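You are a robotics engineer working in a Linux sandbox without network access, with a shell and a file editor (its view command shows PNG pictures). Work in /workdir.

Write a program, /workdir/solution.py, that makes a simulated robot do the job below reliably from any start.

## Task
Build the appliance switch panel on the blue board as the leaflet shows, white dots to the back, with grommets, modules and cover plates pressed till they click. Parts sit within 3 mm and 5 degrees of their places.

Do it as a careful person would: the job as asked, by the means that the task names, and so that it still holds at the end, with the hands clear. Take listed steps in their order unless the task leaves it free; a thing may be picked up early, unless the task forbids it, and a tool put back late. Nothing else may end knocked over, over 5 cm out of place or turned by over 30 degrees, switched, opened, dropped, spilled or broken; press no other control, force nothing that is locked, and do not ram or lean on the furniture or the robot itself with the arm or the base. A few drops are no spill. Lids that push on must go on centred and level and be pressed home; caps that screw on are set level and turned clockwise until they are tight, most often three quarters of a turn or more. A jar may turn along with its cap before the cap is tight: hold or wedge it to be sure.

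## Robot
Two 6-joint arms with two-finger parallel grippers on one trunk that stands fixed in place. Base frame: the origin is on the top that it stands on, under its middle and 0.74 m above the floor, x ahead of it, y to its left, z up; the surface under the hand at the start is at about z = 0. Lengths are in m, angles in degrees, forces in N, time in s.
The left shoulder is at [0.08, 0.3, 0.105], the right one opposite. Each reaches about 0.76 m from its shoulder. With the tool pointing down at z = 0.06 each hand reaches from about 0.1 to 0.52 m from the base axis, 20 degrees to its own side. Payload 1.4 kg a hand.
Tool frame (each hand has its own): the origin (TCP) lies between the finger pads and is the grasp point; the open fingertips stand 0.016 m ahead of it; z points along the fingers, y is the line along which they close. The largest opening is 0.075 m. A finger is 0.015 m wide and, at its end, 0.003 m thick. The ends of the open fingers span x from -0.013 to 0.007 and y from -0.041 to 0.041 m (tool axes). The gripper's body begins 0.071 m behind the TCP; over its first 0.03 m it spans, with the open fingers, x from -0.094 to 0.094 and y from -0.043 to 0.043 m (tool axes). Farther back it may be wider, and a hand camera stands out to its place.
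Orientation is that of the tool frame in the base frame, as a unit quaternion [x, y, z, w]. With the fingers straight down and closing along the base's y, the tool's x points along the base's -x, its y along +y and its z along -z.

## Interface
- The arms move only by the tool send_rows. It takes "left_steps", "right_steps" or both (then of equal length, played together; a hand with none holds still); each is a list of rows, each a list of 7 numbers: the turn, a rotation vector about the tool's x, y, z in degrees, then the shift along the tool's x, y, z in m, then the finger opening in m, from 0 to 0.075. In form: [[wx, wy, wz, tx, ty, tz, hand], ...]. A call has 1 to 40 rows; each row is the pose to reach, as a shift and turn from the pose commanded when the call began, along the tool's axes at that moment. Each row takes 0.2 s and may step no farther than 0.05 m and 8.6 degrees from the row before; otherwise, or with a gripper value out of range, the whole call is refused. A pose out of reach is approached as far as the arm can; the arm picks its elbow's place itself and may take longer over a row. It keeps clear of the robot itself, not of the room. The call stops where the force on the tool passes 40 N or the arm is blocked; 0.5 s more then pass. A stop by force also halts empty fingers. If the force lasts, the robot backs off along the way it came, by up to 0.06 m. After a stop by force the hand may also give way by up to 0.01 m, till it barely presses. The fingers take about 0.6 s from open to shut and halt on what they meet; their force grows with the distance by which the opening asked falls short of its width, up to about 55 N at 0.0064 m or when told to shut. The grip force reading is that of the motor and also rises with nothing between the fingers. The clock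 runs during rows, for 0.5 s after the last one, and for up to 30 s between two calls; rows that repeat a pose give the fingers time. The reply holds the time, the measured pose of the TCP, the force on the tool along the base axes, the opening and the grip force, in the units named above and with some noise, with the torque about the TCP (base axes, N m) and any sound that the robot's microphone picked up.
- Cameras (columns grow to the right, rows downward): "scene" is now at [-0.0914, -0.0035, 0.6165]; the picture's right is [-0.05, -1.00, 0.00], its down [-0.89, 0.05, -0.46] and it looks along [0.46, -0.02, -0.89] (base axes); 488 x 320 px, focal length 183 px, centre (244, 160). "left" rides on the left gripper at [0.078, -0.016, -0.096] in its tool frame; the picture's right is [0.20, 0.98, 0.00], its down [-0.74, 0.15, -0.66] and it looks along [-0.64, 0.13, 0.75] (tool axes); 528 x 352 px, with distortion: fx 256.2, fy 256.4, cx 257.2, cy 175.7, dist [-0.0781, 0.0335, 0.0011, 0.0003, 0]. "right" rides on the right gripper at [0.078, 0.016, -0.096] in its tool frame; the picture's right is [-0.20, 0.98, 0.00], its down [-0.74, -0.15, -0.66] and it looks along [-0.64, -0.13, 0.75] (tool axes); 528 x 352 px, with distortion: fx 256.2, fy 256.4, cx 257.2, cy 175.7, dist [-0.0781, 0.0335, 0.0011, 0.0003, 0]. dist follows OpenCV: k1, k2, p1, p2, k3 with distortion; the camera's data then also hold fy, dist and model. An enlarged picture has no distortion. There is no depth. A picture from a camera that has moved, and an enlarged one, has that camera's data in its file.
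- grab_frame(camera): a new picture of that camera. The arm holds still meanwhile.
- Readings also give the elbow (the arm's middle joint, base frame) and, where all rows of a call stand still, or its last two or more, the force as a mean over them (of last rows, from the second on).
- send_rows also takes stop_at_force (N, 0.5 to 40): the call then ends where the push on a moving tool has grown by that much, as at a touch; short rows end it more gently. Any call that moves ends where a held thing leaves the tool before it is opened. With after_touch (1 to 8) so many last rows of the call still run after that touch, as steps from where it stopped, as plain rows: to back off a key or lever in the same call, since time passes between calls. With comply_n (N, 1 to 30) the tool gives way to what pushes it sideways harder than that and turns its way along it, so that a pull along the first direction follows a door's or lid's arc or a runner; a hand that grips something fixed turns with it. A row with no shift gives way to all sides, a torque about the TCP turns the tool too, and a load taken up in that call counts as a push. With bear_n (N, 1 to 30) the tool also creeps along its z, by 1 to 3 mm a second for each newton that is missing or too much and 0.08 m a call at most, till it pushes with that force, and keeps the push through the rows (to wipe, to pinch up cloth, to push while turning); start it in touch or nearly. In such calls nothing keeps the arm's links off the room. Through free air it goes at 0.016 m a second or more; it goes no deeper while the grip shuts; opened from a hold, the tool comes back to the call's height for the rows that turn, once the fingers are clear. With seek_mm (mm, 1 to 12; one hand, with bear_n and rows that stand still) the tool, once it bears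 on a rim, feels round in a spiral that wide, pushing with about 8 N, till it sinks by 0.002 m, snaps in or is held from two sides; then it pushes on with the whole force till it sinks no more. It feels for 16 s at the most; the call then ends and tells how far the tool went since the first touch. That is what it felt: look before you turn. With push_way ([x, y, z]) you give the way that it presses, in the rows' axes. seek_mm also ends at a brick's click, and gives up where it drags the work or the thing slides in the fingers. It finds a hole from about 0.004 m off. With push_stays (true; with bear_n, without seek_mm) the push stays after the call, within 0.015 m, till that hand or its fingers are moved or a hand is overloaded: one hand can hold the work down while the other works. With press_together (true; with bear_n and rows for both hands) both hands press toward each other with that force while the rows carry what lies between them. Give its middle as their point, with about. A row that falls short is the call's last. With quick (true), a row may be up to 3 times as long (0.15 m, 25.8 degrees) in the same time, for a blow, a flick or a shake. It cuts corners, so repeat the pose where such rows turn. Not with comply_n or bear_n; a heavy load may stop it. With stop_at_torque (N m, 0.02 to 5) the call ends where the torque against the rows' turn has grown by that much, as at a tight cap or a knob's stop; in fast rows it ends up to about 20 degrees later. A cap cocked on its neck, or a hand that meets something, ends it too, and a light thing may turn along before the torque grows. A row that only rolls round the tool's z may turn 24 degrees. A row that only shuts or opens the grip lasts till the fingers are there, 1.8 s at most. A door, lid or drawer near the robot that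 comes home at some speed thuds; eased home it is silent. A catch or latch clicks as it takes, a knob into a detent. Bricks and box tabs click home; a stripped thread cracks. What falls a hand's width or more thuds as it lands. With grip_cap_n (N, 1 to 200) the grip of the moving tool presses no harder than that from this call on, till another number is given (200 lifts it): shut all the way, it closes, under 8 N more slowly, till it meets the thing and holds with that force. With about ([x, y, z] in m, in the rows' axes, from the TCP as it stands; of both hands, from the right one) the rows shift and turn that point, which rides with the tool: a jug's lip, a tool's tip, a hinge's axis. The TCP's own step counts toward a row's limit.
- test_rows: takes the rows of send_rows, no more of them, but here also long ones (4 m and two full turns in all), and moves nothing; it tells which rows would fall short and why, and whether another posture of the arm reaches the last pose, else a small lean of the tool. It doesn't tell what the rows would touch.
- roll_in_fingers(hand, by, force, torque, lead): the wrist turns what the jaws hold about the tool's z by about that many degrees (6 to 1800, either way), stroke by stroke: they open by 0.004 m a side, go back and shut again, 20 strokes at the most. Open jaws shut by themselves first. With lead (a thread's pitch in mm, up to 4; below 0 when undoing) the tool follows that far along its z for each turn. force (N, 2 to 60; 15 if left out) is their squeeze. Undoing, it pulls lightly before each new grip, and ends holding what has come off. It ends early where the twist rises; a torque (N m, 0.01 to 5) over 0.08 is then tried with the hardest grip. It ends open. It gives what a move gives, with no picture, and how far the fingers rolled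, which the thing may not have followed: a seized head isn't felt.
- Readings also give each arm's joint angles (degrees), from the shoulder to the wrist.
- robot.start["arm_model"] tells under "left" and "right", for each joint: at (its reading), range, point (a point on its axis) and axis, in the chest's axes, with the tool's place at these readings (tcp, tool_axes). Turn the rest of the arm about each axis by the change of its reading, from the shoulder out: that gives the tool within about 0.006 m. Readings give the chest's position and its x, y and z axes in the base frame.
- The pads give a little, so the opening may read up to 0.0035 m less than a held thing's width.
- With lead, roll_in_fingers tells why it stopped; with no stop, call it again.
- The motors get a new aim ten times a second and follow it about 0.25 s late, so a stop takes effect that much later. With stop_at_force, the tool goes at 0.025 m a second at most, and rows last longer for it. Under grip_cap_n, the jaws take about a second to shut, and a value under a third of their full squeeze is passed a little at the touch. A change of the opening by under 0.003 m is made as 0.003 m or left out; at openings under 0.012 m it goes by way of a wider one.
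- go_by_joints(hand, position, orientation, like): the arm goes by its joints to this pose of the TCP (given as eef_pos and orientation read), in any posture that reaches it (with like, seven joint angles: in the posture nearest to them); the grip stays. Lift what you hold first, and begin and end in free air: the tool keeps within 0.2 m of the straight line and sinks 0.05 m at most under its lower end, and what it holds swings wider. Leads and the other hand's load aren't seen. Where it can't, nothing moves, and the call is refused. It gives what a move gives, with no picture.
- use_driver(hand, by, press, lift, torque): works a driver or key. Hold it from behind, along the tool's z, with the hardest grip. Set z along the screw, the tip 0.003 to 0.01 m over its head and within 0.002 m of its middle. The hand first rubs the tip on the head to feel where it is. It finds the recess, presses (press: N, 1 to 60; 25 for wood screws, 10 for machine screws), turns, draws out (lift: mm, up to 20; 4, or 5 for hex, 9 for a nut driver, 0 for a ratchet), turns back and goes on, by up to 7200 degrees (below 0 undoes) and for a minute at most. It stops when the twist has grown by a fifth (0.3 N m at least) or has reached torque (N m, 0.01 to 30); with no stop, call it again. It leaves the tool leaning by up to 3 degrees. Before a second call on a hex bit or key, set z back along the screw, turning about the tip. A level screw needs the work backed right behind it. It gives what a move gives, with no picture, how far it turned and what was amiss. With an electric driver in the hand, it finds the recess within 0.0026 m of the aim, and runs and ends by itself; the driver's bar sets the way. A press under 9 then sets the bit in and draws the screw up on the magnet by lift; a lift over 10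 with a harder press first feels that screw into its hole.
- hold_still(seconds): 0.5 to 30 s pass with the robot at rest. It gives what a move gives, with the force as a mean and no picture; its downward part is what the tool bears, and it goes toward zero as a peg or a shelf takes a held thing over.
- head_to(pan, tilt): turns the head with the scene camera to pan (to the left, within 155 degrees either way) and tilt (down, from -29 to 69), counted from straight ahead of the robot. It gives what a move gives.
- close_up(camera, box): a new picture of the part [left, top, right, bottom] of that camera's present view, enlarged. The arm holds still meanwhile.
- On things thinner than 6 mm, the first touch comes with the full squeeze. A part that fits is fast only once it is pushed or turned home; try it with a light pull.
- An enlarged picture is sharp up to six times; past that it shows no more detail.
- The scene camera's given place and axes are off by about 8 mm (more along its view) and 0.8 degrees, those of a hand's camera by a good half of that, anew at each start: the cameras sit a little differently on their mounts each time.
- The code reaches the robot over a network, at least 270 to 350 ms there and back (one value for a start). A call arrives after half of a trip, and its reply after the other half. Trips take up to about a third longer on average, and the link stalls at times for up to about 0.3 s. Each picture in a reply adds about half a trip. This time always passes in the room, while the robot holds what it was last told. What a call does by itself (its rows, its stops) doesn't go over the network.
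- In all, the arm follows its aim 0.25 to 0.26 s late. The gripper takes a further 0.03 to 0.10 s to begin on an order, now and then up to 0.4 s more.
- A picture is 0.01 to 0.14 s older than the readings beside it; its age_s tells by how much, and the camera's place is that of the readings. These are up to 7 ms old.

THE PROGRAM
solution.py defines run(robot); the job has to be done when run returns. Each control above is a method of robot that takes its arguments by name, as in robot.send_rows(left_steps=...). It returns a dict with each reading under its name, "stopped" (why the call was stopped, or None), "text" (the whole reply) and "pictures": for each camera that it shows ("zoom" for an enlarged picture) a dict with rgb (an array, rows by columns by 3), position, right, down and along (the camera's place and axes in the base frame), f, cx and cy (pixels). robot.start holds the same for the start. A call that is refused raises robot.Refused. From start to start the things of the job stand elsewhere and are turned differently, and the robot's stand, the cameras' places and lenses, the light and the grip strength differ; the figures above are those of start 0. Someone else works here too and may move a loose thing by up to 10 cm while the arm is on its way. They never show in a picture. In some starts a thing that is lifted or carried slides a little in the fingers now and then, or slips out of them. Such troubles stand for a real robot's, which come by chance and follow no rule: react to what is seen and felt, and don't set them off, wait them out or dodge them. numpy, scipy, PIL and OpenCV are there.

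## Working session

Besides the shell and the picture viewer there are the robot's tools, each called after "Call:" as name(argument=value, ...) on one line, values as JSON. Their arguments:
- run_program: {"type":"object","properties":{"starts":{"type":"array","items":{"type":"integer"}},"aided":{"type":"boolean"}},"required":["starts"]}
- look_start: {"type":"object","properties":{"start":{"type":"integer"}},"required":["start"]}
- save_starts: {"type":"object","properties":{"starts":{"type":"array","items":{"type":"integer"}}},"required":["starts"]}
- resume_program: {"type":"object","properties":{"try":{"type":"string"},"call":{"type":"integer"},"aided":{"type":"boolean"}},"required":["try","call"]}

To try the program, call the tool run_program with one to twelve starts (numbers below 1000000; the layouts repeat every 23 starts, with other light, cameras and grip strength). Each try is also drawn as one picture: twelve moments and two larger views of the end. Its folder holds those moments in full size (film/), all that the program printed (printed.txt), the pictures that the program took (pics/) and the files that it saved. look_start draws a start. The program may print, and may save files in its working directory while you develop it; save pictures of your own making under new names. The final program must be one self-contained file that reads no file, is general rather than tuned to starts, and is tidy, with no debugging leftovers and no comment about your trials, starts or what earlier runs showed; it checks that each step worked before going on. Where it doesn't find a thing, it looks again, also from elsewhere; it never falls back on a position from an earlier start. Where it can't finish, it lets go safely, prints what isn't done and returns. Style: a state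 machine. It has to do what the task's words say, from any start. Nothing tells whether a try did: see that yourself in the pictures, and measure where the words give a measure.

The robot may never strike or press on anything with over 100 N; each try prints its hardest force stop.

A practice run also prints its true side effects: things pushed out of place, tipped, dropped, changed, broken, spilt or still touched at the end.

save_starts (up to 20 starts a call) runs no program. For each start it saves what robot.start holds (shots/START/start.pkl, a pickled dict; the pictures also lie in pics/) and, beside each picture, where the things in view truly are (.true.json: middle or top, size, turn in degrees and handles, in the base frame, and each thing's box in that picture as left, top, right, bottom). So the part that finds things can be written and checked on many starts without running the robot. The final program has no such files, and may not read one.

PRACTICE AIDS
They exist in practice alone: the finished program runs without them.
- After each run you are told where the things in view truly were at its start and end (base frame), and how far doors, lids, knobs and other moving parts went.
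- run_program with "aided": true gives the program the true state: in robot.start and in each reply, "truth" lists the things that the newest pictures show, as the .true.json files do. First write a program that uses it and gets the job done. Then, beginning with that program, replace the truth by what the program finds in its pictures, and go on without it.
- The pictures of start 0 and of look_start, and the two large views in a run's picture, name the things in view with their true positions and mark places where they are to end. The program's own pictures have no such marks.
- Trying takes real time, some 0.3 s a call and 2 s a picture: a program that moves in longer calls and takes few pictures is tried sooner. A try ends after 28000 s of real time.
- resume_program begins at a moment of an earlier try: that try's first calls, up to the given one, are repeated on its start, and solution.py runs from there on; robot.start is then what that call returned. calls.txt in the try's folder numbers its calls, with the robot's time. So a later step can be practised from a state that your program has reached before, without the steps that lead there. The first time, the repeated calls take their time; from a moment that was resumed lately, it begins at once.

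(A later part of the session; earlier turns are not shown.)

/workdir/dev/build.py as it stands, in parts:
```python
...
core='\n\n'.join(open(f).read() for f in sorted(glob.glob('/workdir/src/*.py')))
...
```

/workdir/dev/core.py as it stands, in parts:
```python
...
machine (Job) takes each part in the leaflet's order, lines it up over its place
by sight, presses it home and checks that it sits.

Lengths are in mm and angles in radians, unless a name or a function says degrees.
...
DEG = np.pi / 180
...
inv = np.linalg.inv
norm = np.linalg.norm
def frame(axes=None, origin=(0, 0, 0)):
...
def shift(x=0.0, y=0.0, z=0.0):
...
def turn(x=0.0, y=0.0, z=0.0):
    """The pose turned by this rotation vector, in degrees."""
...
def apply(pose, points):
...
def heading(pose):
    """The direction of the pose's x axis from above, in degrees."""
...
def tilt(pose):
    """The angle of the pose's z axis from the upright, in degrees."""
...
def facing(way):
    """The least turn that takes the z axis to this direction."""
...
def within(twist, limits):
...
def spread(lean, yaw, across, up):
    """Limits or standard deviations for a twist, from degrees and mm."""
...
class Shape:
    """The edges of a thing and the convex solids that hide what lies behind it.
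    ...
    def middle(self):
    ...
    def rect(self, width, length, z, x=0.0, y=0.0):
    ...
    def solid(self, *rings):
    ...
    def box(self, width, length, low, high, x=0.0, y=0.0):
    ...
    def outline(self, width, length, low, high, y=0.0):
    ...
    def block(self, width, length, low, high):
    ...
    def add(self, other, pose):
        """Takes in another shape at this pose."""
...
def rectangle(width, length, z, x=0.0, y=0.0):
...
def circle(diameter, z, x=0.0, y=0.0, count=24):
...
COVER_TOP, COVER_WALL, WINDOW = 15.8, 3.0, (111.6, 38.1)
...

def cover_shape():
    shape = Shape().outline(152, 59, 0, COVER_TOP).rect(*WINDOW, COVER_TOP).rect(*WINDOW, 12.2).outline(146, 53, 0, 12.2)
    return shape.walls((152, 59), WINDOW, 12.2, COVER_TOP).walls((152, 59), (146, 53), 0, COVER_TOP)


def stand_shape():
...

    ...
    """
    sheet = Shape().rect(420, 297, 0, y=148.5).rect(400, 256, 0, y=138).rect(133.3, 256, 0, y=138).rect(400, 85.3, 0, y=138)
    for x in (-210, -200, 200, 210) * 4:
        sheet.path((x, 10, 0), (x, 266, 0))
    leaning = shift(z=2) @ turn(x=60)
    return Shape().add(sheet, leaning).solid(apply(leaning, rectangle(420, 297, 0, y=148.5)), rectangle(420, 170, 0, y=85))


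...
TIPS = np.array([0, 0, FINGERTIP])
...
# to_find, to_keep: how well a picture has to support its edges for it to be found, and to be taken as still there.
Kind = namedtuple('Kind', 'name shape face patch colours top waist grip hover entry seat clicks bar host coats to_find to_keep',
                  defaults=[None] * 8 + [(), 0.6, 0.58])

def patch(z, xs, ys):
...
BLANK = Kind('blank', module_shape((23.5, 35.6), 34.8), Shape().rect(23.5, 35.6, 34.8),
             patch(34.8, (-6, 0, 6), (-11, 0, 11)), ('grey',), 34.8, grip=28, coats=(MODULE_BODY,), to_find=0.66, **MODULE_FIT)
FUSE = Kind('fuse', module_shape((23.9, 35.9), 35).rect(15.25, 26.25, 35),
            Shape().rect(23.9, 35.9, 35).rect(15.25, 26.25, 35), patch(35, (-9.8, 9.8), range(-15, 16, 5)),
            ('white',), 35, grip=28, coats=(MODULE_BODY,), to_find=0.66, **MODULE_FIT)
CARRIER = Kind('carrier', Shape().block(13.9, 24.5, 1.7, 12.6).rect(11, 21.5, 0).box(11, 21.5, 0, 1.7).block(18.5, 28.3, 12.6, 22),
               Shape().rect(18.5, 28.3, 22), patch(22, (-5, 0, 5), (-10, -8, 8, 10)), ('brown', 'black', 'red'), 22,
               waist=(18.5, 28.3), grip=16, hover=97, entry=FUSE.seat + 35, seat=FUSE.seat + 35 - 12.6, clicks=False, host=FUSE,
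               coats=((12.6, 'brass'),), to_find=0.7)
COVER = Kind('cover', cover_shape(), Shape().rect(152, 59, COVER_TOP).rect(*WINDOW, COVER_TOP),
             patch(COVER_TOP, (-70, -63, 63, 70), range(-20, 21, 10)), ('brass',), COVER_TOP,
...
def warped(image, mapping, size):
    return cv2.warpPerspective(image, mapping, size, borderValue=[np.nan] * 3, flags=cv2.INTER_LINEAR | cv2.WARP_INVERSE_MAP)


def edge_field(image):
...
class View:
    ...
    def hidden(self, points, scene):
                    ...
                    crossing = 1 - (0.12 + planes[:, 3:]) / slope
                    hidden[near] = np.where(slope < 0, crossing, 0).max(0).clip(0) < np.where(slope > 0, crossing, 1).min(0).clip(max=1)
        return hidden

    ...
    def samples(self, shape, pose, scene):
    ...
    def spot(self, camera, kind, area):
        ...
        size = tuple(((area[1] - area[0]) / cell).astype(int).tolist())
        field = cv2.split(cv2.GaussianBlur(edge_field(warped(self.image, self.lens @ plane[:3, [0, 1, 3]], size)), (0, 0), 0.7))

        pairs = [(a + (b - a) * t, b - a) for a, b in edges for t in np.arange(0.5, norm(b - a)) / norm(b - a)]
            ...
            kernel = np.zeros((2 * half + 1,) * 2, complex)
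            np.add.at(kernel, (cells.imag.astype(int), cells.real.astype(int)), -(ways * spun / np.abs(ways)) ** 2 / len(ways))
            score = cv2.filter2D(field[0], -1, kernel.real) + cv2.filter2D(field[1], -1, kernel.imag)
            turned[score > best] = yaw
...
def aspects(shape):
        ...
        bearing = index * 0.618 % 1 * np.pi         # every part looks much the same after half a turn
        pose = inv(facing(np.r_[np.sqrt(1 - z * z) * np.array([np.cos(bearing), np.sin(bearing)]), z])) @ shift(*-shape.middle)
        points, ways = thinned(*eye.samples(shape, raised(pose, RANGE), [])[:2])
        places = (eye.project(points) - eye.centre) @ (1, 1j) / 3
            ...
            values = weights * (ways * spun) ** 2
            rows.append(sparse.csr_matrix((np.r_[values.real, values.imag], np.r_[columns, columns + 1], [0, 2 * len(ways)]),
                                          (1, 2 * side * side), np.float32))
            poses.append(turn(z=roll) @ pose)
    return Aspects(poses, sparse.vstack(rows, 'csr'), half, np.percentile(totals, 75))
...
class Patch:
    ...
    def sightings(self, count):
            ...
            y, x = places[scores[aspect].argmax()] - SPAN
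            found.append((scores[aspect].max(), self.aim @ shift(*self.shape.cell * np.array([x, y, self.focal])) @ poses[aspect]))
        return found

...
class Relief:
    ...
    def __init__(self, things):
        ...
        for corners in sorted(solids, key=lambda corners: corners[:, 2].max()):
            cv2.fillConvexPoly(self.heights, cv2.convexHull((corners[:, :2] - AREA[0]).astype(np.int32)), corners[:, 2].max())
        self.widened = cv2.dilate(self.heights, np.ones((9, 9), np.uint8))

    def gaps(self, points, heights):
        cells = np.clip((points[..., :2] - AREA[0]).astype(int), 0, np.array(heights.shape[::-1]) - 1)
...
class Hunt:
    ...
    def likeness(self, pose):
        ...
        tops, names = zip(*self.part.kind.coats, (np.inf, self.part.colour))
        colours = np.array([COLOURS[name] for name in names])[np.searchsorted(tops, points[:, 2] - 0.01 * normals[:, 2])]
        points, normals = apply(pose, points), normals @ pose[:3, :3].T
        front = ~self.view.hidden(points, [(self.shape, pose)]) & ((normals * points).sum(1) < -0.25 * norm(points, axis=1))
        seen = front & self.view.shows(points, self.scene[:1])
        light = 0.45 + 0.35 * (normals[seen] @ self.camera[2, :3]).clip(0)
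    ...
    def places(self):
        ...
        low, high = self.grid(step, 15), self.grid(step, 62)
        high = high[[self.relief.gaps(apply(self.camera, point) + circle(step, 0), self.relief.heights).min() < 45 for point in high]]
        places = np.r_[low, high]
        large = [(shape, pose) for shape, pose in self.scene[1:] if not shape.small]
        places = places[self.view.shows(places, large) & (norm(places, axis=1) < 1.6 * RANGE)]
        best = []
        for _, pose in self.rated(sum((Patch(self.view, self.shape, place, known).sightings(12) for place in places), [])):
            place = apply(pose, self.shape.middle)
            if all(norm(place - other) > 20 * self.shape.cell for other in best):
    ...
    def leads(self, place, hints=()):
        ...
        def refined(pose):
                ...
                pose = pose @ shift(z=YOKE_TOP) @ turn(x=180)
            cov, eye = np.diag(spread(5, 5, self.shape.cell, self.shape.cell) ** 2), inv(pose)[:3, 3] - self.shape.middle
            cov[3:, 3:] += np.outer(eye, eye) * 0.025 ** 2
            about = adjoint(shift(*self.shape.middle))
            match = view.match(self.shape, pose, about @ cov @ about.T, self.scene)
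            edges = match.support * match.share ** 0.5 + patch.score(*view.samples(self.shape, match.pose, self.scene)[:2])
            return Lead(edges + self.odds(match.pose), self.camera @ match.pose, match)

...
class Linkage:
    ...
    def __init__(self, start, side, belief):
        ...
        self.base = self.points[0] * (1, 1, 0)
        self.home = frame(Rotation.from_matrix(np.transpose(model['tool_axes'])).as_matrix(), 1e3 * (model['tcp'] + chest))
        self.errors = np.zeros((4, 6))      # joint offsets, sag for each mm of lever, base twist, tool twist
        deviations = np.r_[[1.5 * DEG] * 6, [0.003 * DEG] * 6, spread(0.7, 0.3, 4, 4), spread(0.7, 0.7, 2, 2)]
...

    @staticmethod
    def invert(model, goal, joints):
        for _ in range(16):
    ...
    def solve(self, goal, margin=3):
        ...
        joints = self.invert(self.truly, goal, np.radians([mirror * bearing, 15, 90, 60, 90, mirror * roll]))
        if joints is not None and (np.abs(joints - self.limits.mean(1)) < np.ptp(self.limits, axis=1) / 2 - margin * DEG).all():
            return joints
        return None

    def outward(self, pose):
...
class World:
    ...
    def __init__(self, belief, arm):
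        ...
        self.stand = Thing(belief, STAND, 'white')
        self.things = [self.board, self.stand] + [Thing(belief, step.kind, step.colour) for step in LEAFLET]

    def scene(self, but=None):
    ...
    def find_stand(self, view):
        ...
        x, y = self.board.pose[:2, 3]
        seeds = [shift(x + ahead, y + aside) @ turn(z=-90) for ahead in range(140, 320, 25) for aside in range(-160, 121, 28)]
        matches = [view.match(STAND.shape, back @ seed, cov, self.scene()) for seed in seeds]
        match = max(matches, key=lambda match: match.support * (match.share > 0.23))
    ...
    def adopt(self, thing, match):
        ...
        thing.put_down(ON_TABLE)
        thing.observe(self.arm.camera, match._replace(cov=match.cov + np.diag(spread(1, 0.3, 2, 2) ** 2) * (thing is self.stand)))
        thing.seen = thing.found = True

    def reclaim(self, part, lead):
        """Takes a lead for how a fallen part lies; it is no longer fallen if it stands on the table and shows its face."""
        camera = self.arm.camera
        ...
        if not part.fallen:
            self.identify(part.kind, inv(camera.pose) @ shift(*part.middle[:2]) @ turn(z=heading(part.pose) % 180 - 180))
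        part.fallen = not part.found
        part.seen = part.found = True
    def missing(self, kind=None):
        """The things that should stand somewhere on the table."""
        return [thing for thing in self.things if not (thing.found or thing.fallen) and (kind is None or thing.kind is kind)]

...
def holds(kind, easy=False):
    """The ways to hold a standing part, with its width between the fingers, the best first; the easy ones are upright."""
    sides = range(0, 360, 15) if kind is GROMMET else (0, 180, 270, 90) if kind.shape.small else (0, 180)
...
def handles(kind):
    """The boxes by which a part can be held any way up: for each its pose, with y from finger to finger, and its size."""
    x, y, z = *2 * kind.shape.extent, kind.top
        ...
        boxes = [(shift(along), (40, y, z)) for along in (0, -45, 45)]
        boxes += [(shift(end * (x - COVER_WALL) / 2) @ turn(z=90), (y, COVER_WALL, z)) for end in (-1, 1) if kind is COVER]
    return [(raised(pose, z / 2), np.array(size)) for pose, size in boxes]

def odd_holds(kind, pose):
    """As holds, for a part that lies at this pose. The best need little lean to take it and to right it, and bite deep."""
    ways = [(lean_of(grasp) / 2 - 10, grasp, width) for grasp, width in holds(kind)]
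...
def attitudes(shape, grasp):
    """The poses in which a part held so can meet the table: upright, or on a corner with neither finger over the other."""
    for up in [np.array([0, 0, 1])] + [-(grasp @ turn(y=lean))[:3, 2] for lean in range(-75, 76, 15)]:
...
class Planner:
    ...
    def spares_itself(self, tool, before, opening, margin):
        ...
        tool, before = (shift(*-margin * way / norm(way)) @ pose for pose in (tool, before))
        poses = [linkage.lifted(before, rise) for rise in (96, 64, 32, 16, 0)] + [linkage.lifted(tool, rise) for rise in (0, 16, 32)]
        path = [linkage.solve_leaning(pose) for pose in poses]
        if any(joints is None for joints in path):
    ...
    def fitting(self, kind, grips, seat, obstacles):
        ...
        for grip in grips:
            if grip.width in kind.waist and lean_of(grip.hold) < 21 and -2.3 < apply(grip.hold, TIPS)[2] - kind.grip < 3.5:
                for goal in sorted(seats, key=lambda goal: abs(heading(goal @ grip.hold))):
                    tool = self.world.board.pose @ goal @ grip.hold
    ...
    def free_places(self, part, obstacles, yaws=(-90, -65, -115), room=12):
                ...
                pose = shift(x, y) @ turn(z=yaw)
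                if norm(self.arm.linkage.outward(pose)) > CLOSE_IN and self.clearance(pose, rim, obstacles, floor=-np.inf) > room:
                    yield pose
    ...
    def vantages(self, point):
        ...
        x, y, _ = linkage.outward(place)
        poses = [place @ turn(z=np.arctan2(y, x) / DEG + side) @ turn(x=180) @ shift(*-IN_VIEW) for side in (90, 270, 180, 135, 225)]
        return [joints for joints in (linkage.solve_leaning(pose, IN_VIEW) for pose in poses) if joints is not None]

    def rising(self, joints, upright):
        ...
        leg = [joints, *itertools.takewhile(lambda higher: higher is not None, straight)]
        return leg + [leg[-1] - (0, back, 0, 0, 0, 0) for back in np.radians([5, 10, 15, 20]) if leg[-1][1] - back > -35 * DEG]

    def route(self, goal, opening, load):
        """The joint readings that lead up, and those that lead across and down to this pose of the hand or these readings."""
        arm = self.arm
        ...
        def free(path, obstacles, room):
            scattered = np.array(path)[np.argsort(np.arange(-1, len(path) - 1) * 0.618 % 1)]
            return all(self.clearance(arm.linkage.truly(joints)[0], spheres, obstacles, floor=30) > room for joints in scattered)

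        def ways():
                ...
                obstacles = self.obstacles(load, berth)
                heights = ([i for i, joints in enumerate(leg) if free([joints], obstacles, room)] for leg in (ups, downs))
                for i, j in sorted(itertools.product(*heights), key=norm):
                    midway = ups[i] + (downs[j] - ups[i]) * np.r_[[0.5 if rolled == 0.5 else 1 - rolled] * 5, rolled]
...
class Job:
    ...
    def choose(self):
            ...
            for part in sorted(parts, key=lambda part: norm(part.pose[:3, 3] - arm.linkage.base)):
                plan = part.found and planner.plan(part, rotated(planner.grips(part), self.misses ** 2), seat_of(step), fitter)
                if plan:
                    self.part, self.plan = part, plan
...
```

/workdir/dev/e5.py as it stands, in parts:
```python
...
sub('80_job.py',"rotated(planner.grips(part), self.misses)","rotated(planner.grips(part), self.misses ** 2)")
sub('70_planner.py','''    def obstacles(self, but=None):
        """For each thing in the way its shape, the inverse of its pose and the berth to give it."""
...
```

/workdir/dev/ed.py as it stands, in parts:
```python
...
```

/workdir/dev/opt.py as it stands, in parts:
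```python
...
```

```bash
cd /workdir/dev; cp core.py /tmp/core_before.py; cat > e6.py <<'E'
from ed import sub as _s
def sub(f,a,b): _s(f+'.py',a,b)
sub('00_head','''by sight, presses it home and checks that it sits.
''','''by sight, presses it home and checks that it sits. A part that has been moved or
has fallen is looked for anew and, if need be, stood up on the table first.
''')
sub('20_shapes',"""    shape = Shape().outline(152, 59, 0, COVER_TOP).rect(*WINDOW, COVER_TOP).rect(*WINDOW, 12.2).outline(146, 53, 0, 12.2)
""","""    shape = Shape().outline(152, 59, 0, COVER_TOP).rect(*WINDOW, COVER_TOP)
    shape.rect(*WINDOW, 12.2).outline(146, 53, 0, 12.2)
""")
sub('20_shapes',""".rect(400, 256, 0, y=138).rect(133.3, 256, 0, y=138).rect(400, 85.3, 0, y=138)
""","""
    for width, height in ((400, 256), (133.3, 256), (400, 85.3)):
        sheet.rect(width, height, 0, y=138)
""")
sub('20_shapes',"""    return Shape().add(sheet, leaning).solid(apply(leaning, rectangle(420, 297, 0, y=148.5)), rectangle(420, 170, 0, y=85))
""","""    face, foot = apply(leaning, rectangle(420, 297, 0, y=148.5)), rectangle(420, 170, 0, y=85)
    return Shape().add(sheet, leaning).solid(face, foot)
""")
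sub('20_shapes',"""def cover_shape():""","""def carrier_shape():
    shape = Shape().block(13.9, 24.5, 1.7, 12.6).rect(11, 21.5, 0).box(11, 21.5, 0, 1.7)
    return shape.block(18.5, 28.3, 12.6, 22)


def cover_shape():""")
sub('25_parts',"""'name shape face patch colours top waist grip hover entry seat clicks bar host coats to_find to_keep',
                  defaults""","""'name shape face patch colours top '
                          'waist grip hover entry seat clicks bar host coats to_find to_keep',
                  defaults""")
sub('25_parts',"""('grey',), 34.8, grip=28, coats""","""('grey',), 34.8,
             grip=28, coats""")
sub('25_parts',"""Shape().block(13.9, 24.5, 1.7, 12.6).rect(11, 21.5, 0).box(11, 21.5, 0, 1.7).block(18.5, 28.3, 12.6, 22),
               Shape().rect(18.5, 28.3, 22), patch(22, (-5, 0, 5), (-10, -8, 8, 10)), ('brown', 'black', 'red'), 22,
               waist=(18.5, 28.3), grip=16, hover=97, entry=FUSE.seat + 35, seat=FUSE.seat + 35 - 12.6, clicks=False, host=FUSE,
               coats""","""carrier_shape(), Shape().rect(18.5, 28.3, 22),
               patch(22, (-5, 0, 5), (-10, -8, 8, 10)), ('brown', 'black', 'red'), 22,
               waist=(18.5, 28.3), grip=16, hover=97, entry=FUSE.seat + 35, seat=FUSE.seat + 35 - 12.6,
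               clicks=False, host=FUSE, coats""")
sub('30_vision',"""    return cv2.warpPerspective(image, mapping, size, borderValue=[np.nan] * 3, flags=cv2.INTER_LINEAR | cv2.WARP_INVERSE_MAP)
""","""    flags = cv2.INTER_LINEAR | cv2.WARP_INVERSE_MAP
    return cv2.warpPerspective(image, mapping, size, flags=flags, borderValue=[np.nan] * 3)
""")
sub('30_vision',"""                    hidden[near] = np.where(slope < 0, crossing, 0).max(0).clip(0) < np.where(slope > 0, crossing, 1).min(0).clip(max=1)
""","""                    way_in, way_out = np.where(slope < 0, crossing, 0).max(0), np.where(slope > 0, crossing, 1).min(0)
                    hidden[near] = way_in.clip(0) < way_out.clip(max=1)
""")
sub('30_vision',"""        field = cv2.split(cv2.GaussianBlur(edge_field(warped(self.image, self.lens @ plane[:3, [0, 1, 3]], size)), (0, 0), 0.7))
""","""        from_above = warped(self.image, self.lens @ plane[:3, [0, 1, 3]], size)
        field = cv2.split(cv2.GaussianBlur(edge_field(from_above), (0, 0), 0.7))
""")
sub('30_vision',"""            np.add.at(kernel, (cells.imag.astype(int), cells.real.astype(int)), -(ways * spun / np.abs(ways)) ** 2 / len(ways))
""","""            values = -(ways * spun / np.abs(ways)) ** 2 / len(ways)
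            np.add.at(kernel, (cells.imag.astype(int), cells.real.astype(int)), values)
""")
sub('35_fallen',"""        pose = inv(facing(np.r_[np.sqrt(1 - z * z) * np.array([np.cos(bearing), np.sin(bearing)]), z])) @ shift(*-shape.middle)
""","""        sight = np.r_[np.sqrt(1 - z * z) * np.array([np.cos(bearing), np.sin(bearing)]), z]
        pose = inv(facing(sight)) @ shift(*-shape.middle)
""")
sub('35_fallen',"""            rows.append(sparse.csr_matrix((np.r_[values.real, values.imag], np.r_[columns, columns + 1], [0, 2 * len(ways)]),
                                          (1, 2 * side * side), np.float32))
""","""            row = np.r_[values.real, values.imag], np.r_[columns, columns + 1], [0, 2 * len(ways)]
            rows.append(sparse.csr_matrix(row, (1, 2 * side * side), np.float32))
""")
sub('35_fallen',"""            found.append((scores[aspect].max(), self.aim @ shift(*self.shape.cell * np.array([x, y, self.focal])) @ poses[aspect]))
""","""            place = self.aim @ shift(*self.shape.cell * np.array([x, y, self.focal]))
            found.append((scores[aspect].max(), place @ poses[aspect]))
""")
sub('35_fallen',"""            cv2.fillConvexPoly(self.heights, cv2.convexHull((corners[:, :2] - AREA[0]).astype(np.int32)), corners[:, 2].max())
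""","""            footprint = cv2.convexHull((corners[:, :2] - AREA[0]).astype(np.int32))
            cv2.fillConvexPoly(self.heights, footprint, corners[:, 2].max())
""")
sub('35_fallen',"""    def gaps(self, points, heights):""","""    @staticmethod
    def gaps(points, heights):""")
sub('35_fallen',"""        colours = np.array([COLOURS[name] for name in names])[np.searchsorted(tops, points[:, 2] - 0.01 * normals[:, 2])]
""","""        coat = np.searchsorted(tops, points[:, 2] - 0.01 * normals[:, 2])
        colours = np.array([COLOURS[name] for name in names])[coat]
""")
sub('35_fallen',"""        front = ~self.view.hidden(points, [(self.shape, pose)]) & ((normals * points).sum(1) < -0.25 * norm(points, axis=1))
""","""        front = (normals * points).sum(1) < -0.25 * norm(points, axis=1)
        front &= ~self.view.hidden(points, [(self.shape, pose)])
""")
sub('35_fallen',"""        high = high[[self.relief.gaps(apply(self.camera, point) + circle(step, 0), self.relief.heights).min() < 45 for point in high]]
        places = np.r_[low, high]
""","""        gaps = self.relief.gaps(apply(self.camera, high)[:, None] + circle(step, 0), self.relief.heights)
        places = np.r_[low, high[gaps.min(1) < 45]]
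""")
sub('35_fallen',"""        best = []
        for _, pose in self.rated(sum((Patch(self.view, self.shape, place, known).sightings(12) for place in places), [])):
""","""        sightings = [one for place in places for one in Patch(self.view, self.shape, place, known).sightings(12)]
        best = []
        for _, pose in self.rated(sightings):
""")
sub('35_fallen',"""            cov, eye = np.diag(spread(5, 5, self.shape.cell, self.shape.cell) ** 2), inv(pose)[:3, 3] - self.shape.middle
""","""            eye = inv(pose)[:3, 3] - self.shape.middle
            cov = np.diag(spread(5, 5, self.shape.cell, self.shape.cell) ** 2)
""")
sub('35_fallen',"""            edges = match.support * match.share ** 0.5 + patch.score(*view.samples(self.shape, match.pose, self.scene)[:2])
""","""            points, normals, _ = view.samples(self.shape, match.pose, self.scene)
            edges = match.support * match.share ** 0.5 + patch.score(points, normals)
""")
sub('50_arm',"""        self.home = frame(Rotation.from_matrix(np.transpose(model['tool_axes'])).as_matrix(), 1e3 * (model['tcp'] + chest))
""","""        tool_axes = Rotation.from_matrix(np.transpose(model['tool_axes'])).as_matrix()
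        self.home = frame(tool_axes, 1e3 * (model['tcp'] + chest))
""")
sub('50_arm',"""        if joints is not None and (np.abs(joints - self.limits.mean(1)) < np.ptp(self.limits, axis=1) / 2 - margin * DEG).all():
            return joints
        return None
""","""        leeway = np.ptp(self.limits, axis=1) / 2 - margin * DEG
        return joints if joints is not None and within(joints - self.limits.mean(1), leeway) else None
""")
sub('60_world',"""@ turn(z=-90) for ahead""","""@ turn(z=-90)
                 for ahead""")
sub('60_world',"""        thing.observe(self.arm.camera, match._replace(cov=match.cov + np.diag(spread(1, 0.3, 2, 2) ** 2) * (thing is self.stand)))
""","""        doubt = np.diag(spread(1, 0.3, 2, 2) ** 2) if thing is self.stand else 0
        thing.observe(self.arm.camera, match._replace(cov=match.cov + doubt))
""")
sub('60_world',"Takes a lead for how a fallen part lies; it is no longer fallen if it stands on the table and shows its face.","Takes a lead for how a fallen part lies; it is no longer fallen if it stands face up on the table.")
sub('60_world',"""            self.identify(part.kind, inv(camera.pose) @ shift(*part.middle[:2]) @ turn(z=heading(part.pose) % 180 - 180))
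""","""            standing = shift(*part.middle[:2]) @ turn(z=heading(part.pose) % 180 - 180)
            self.identify(part.kind, inv(camera.pose) @ standing)
""")
sub('60_world',"""self.things if not (thing.found or thing.fallen) and""","""self.things
                if not (thing.found or thing.fallen) and""")
sub('70_planner',"The ways to hold a standing part, with its width between the fingers, the best first; the easy ones are upright.","The ways to hold a standing part, with its width between the fingers, the best first; easy ones are upright.")
sub('70_planner',"The boxes by which a part can be held any way up: for each its pose, with y from finger to finger, and its size.","The boxes by which a part can be held any way up: their poses, with y from finger to finger, and sizes.")
sub('70_planner',"""        boxes += [(shift(end * (x - COVER_WALL) / 2) @ turn(z=90), (y, COVER_WALL, z)) for end in (-1, 1) if kind is COVER]
""","""    if kind is COVER:
        boxes += [(shift(end * (x - COVER_WALL) / 2) @ turn(z=90), (y, COVER_WALL, z)) for end in (-1, 1)]
""")
sub('70_planner',"As holds, for a part that lies at this pose. The best need little lean to take it and to right it, and bite deep.","As holds, for a part that lies at this pose. The best bite deep and need little lean to take and right it.")
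sub('70_planner',"The poses in which a part held so can meet the table: upright, or on a corner with neither finger over the other.","The poses in which a part held so can meet the table: upright, or on a corner with the fingers side by side.")
sub('70_planner',"""(96, 64, 32, 16, 0)] + [linkage""","""(96, 64, 32, 16, 0)]
        poses += [linkage""")
sub('70_planner',"""            if grip.width in kind.waist and lean_of(grip.hold) < 21 and -2.3 < apply(grip.hold, TIPS)[2] - kind.grip < 3.5:
""","""            too_high = apply(grip.hold, TIPS)[2] - kind.grip
            if grip.width in kind.waist and lean_of(grip.hold) < 21 and -2.3 < too_high < 3.5:
""")
sub('70_planner',"""                if norm(self.arm.linkage.outward(pose)) > CLOSE_IN and self.clearance""","""                far_enough = norm(self.arm.linkage.outward(pose)) > CLOSE_IN
                if far_enough and self.clearance""")
sub('70_planner',"""        poses = [place @ turn(z=np.arctan2(y, x) / DEG + side) @ turn(x=180) @ shift(*-IN_VIEW) for side in (90, 270, 180, 135, 225)]
""","""        poses = [place @ turn(z=np.arctan2(y, x) / DEG + side) @ turn(x=180) @ shift(*-IN_VIEW)
                 for side in (90, 270, 180, 135, 225)]
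""")
sub('70_planner',"""        return leg + [leg[-1] - (0, back, 0, 0, 0, 0) for back in np.radians([5, 10, 15, 20]) if leg[-1][1] - back > -35 * DEG]
""","""        tipped = [leg[-1] - (0, back, 0, 0, 0, 0) for back in np.radians([5, 10, 15, 20])]
        return leg + [higher for higher in tipped if higher[1] > -35 * DEG]
""")
sub('70_planner',"The joint readings that lead up, and those that lead across and down to this pose of the hand or these readings.","The joint readings that lead up, and those that lead across and down to a pose or to given readings.")
sub('70_planner',"""            return all(self.clearance(arm.linkage.truly(joints)[0], spheres, obstacles, floor=30) > room for joints in scattered)
""","""            poses = (arm.linkage.truly(joints)[0] for joints in scattered)
            return all(self.clearance(pose, spheres, obstacles, floor=30) > room for pose in poses)
""")
sub('70_planner',"""if free([joints], obstacles, room)] for leg""","""if free([joints], obstacles, room)]
                           for leg""")
sub('80_job',"""                plan = part.found and planner.plan(part, rotated(planner.grips(part), self.misses ** 2), seat_of(step), fitter)
""","""                grips = rotated(planner.grips(part), self.misses ** 2) if part.found else None
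                plan = grips and planner.plan(part, grips, seat_of(step), fitter)
""")
E
python3 e6.py && python3 build.py rec.py opt.py trace.py && awk 'length>120' core.py; cat > x10.py <<'E'
import importlib.util,numpy as np,sys
def ld(n,p):
    s=importlib.util.spec_from_file_location(n,p); m=importlib.util.module_from_spec(s); s.loader.exec_module(m); return m
A,B=ld('a','/tmp/core_before.py'),ld('b','/workdir/dev/core.py')
for a,b in zip(A.KINDS+(A.STAND,),B.KINDS+(B.STAND,)):
    print(a.name,np.array_equal(a.shape.edges,b.shape.edges),np.array_equal(a.shape.corners,b.shape.corners),a[4:13]==b[4:13],a[14:]==b[14:], a.name in('board','leaflet') or all(np.allclose(p[0],q[0]) for p,q in zip(A.handles(a),B.handles(b),strict=True)))
print(abs(A.aspects(A.CARRIER.shape).rows-B.aspects(B.CARRIER.shape).rows).max())
E
python3 x10.py; cat > x11.py <<'E'
from dbg import *
# replays recorded stretches through the present code and prints what it decides
for run,i,n in (('035_start101',405,3),('035_start108',162,3),('035_start103',2,2)):
    J=job(run,i); F=Fake(run); F.i=i; F.Refused=KeyError; J.robot=J.fitter.robot=J.helper.robot=F
    st=State.CHOOSE if i>2 else State.SEARCH
    for _ in range(n):
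        st=getattr(J,st.name.lower())(); print(run,F.i,st,J.part and (str(J.part),J.part.pose[:3,3].round(),round(tilt(J.part.pose))))
E
OMP_NUM_THREADS=1 python3 x11.py
```

```text
board True True True True True
cover True True True True True
yoke True True True True True
fuse True True True True True
switch True True True True True
grommet True True True True True
carrier True True True True True
blank True True True True True
leaflet True True True True True
0.0
035_start101 405 State.HUNT ('grey blank', array([ 366., -286.,    0.]), 0)
035_start101 419 State.SEARCH ('grey blank', array([ 397., -286.,   11.]), 85)
035_start101 419 State.CHOOSE ('grey blank', array([ 397., -286.,   11.]), 85)
035_start108 162 State.HUNT ('steel yoke', array([184., -50.,   0.]), 0)
035_start108 178 State.SEARCH ('steel yoke', array([157., -58.,   0.]), 0)
035_start108 178 State.CHOOSE ('steel yoke', array([157., -58.,   0.]), 0)
035_start103 81 State.CHOOSE None
035_start103 83 State.APPROACH ('black grommet', array([ 153., -471.,    0.]), 0)
```

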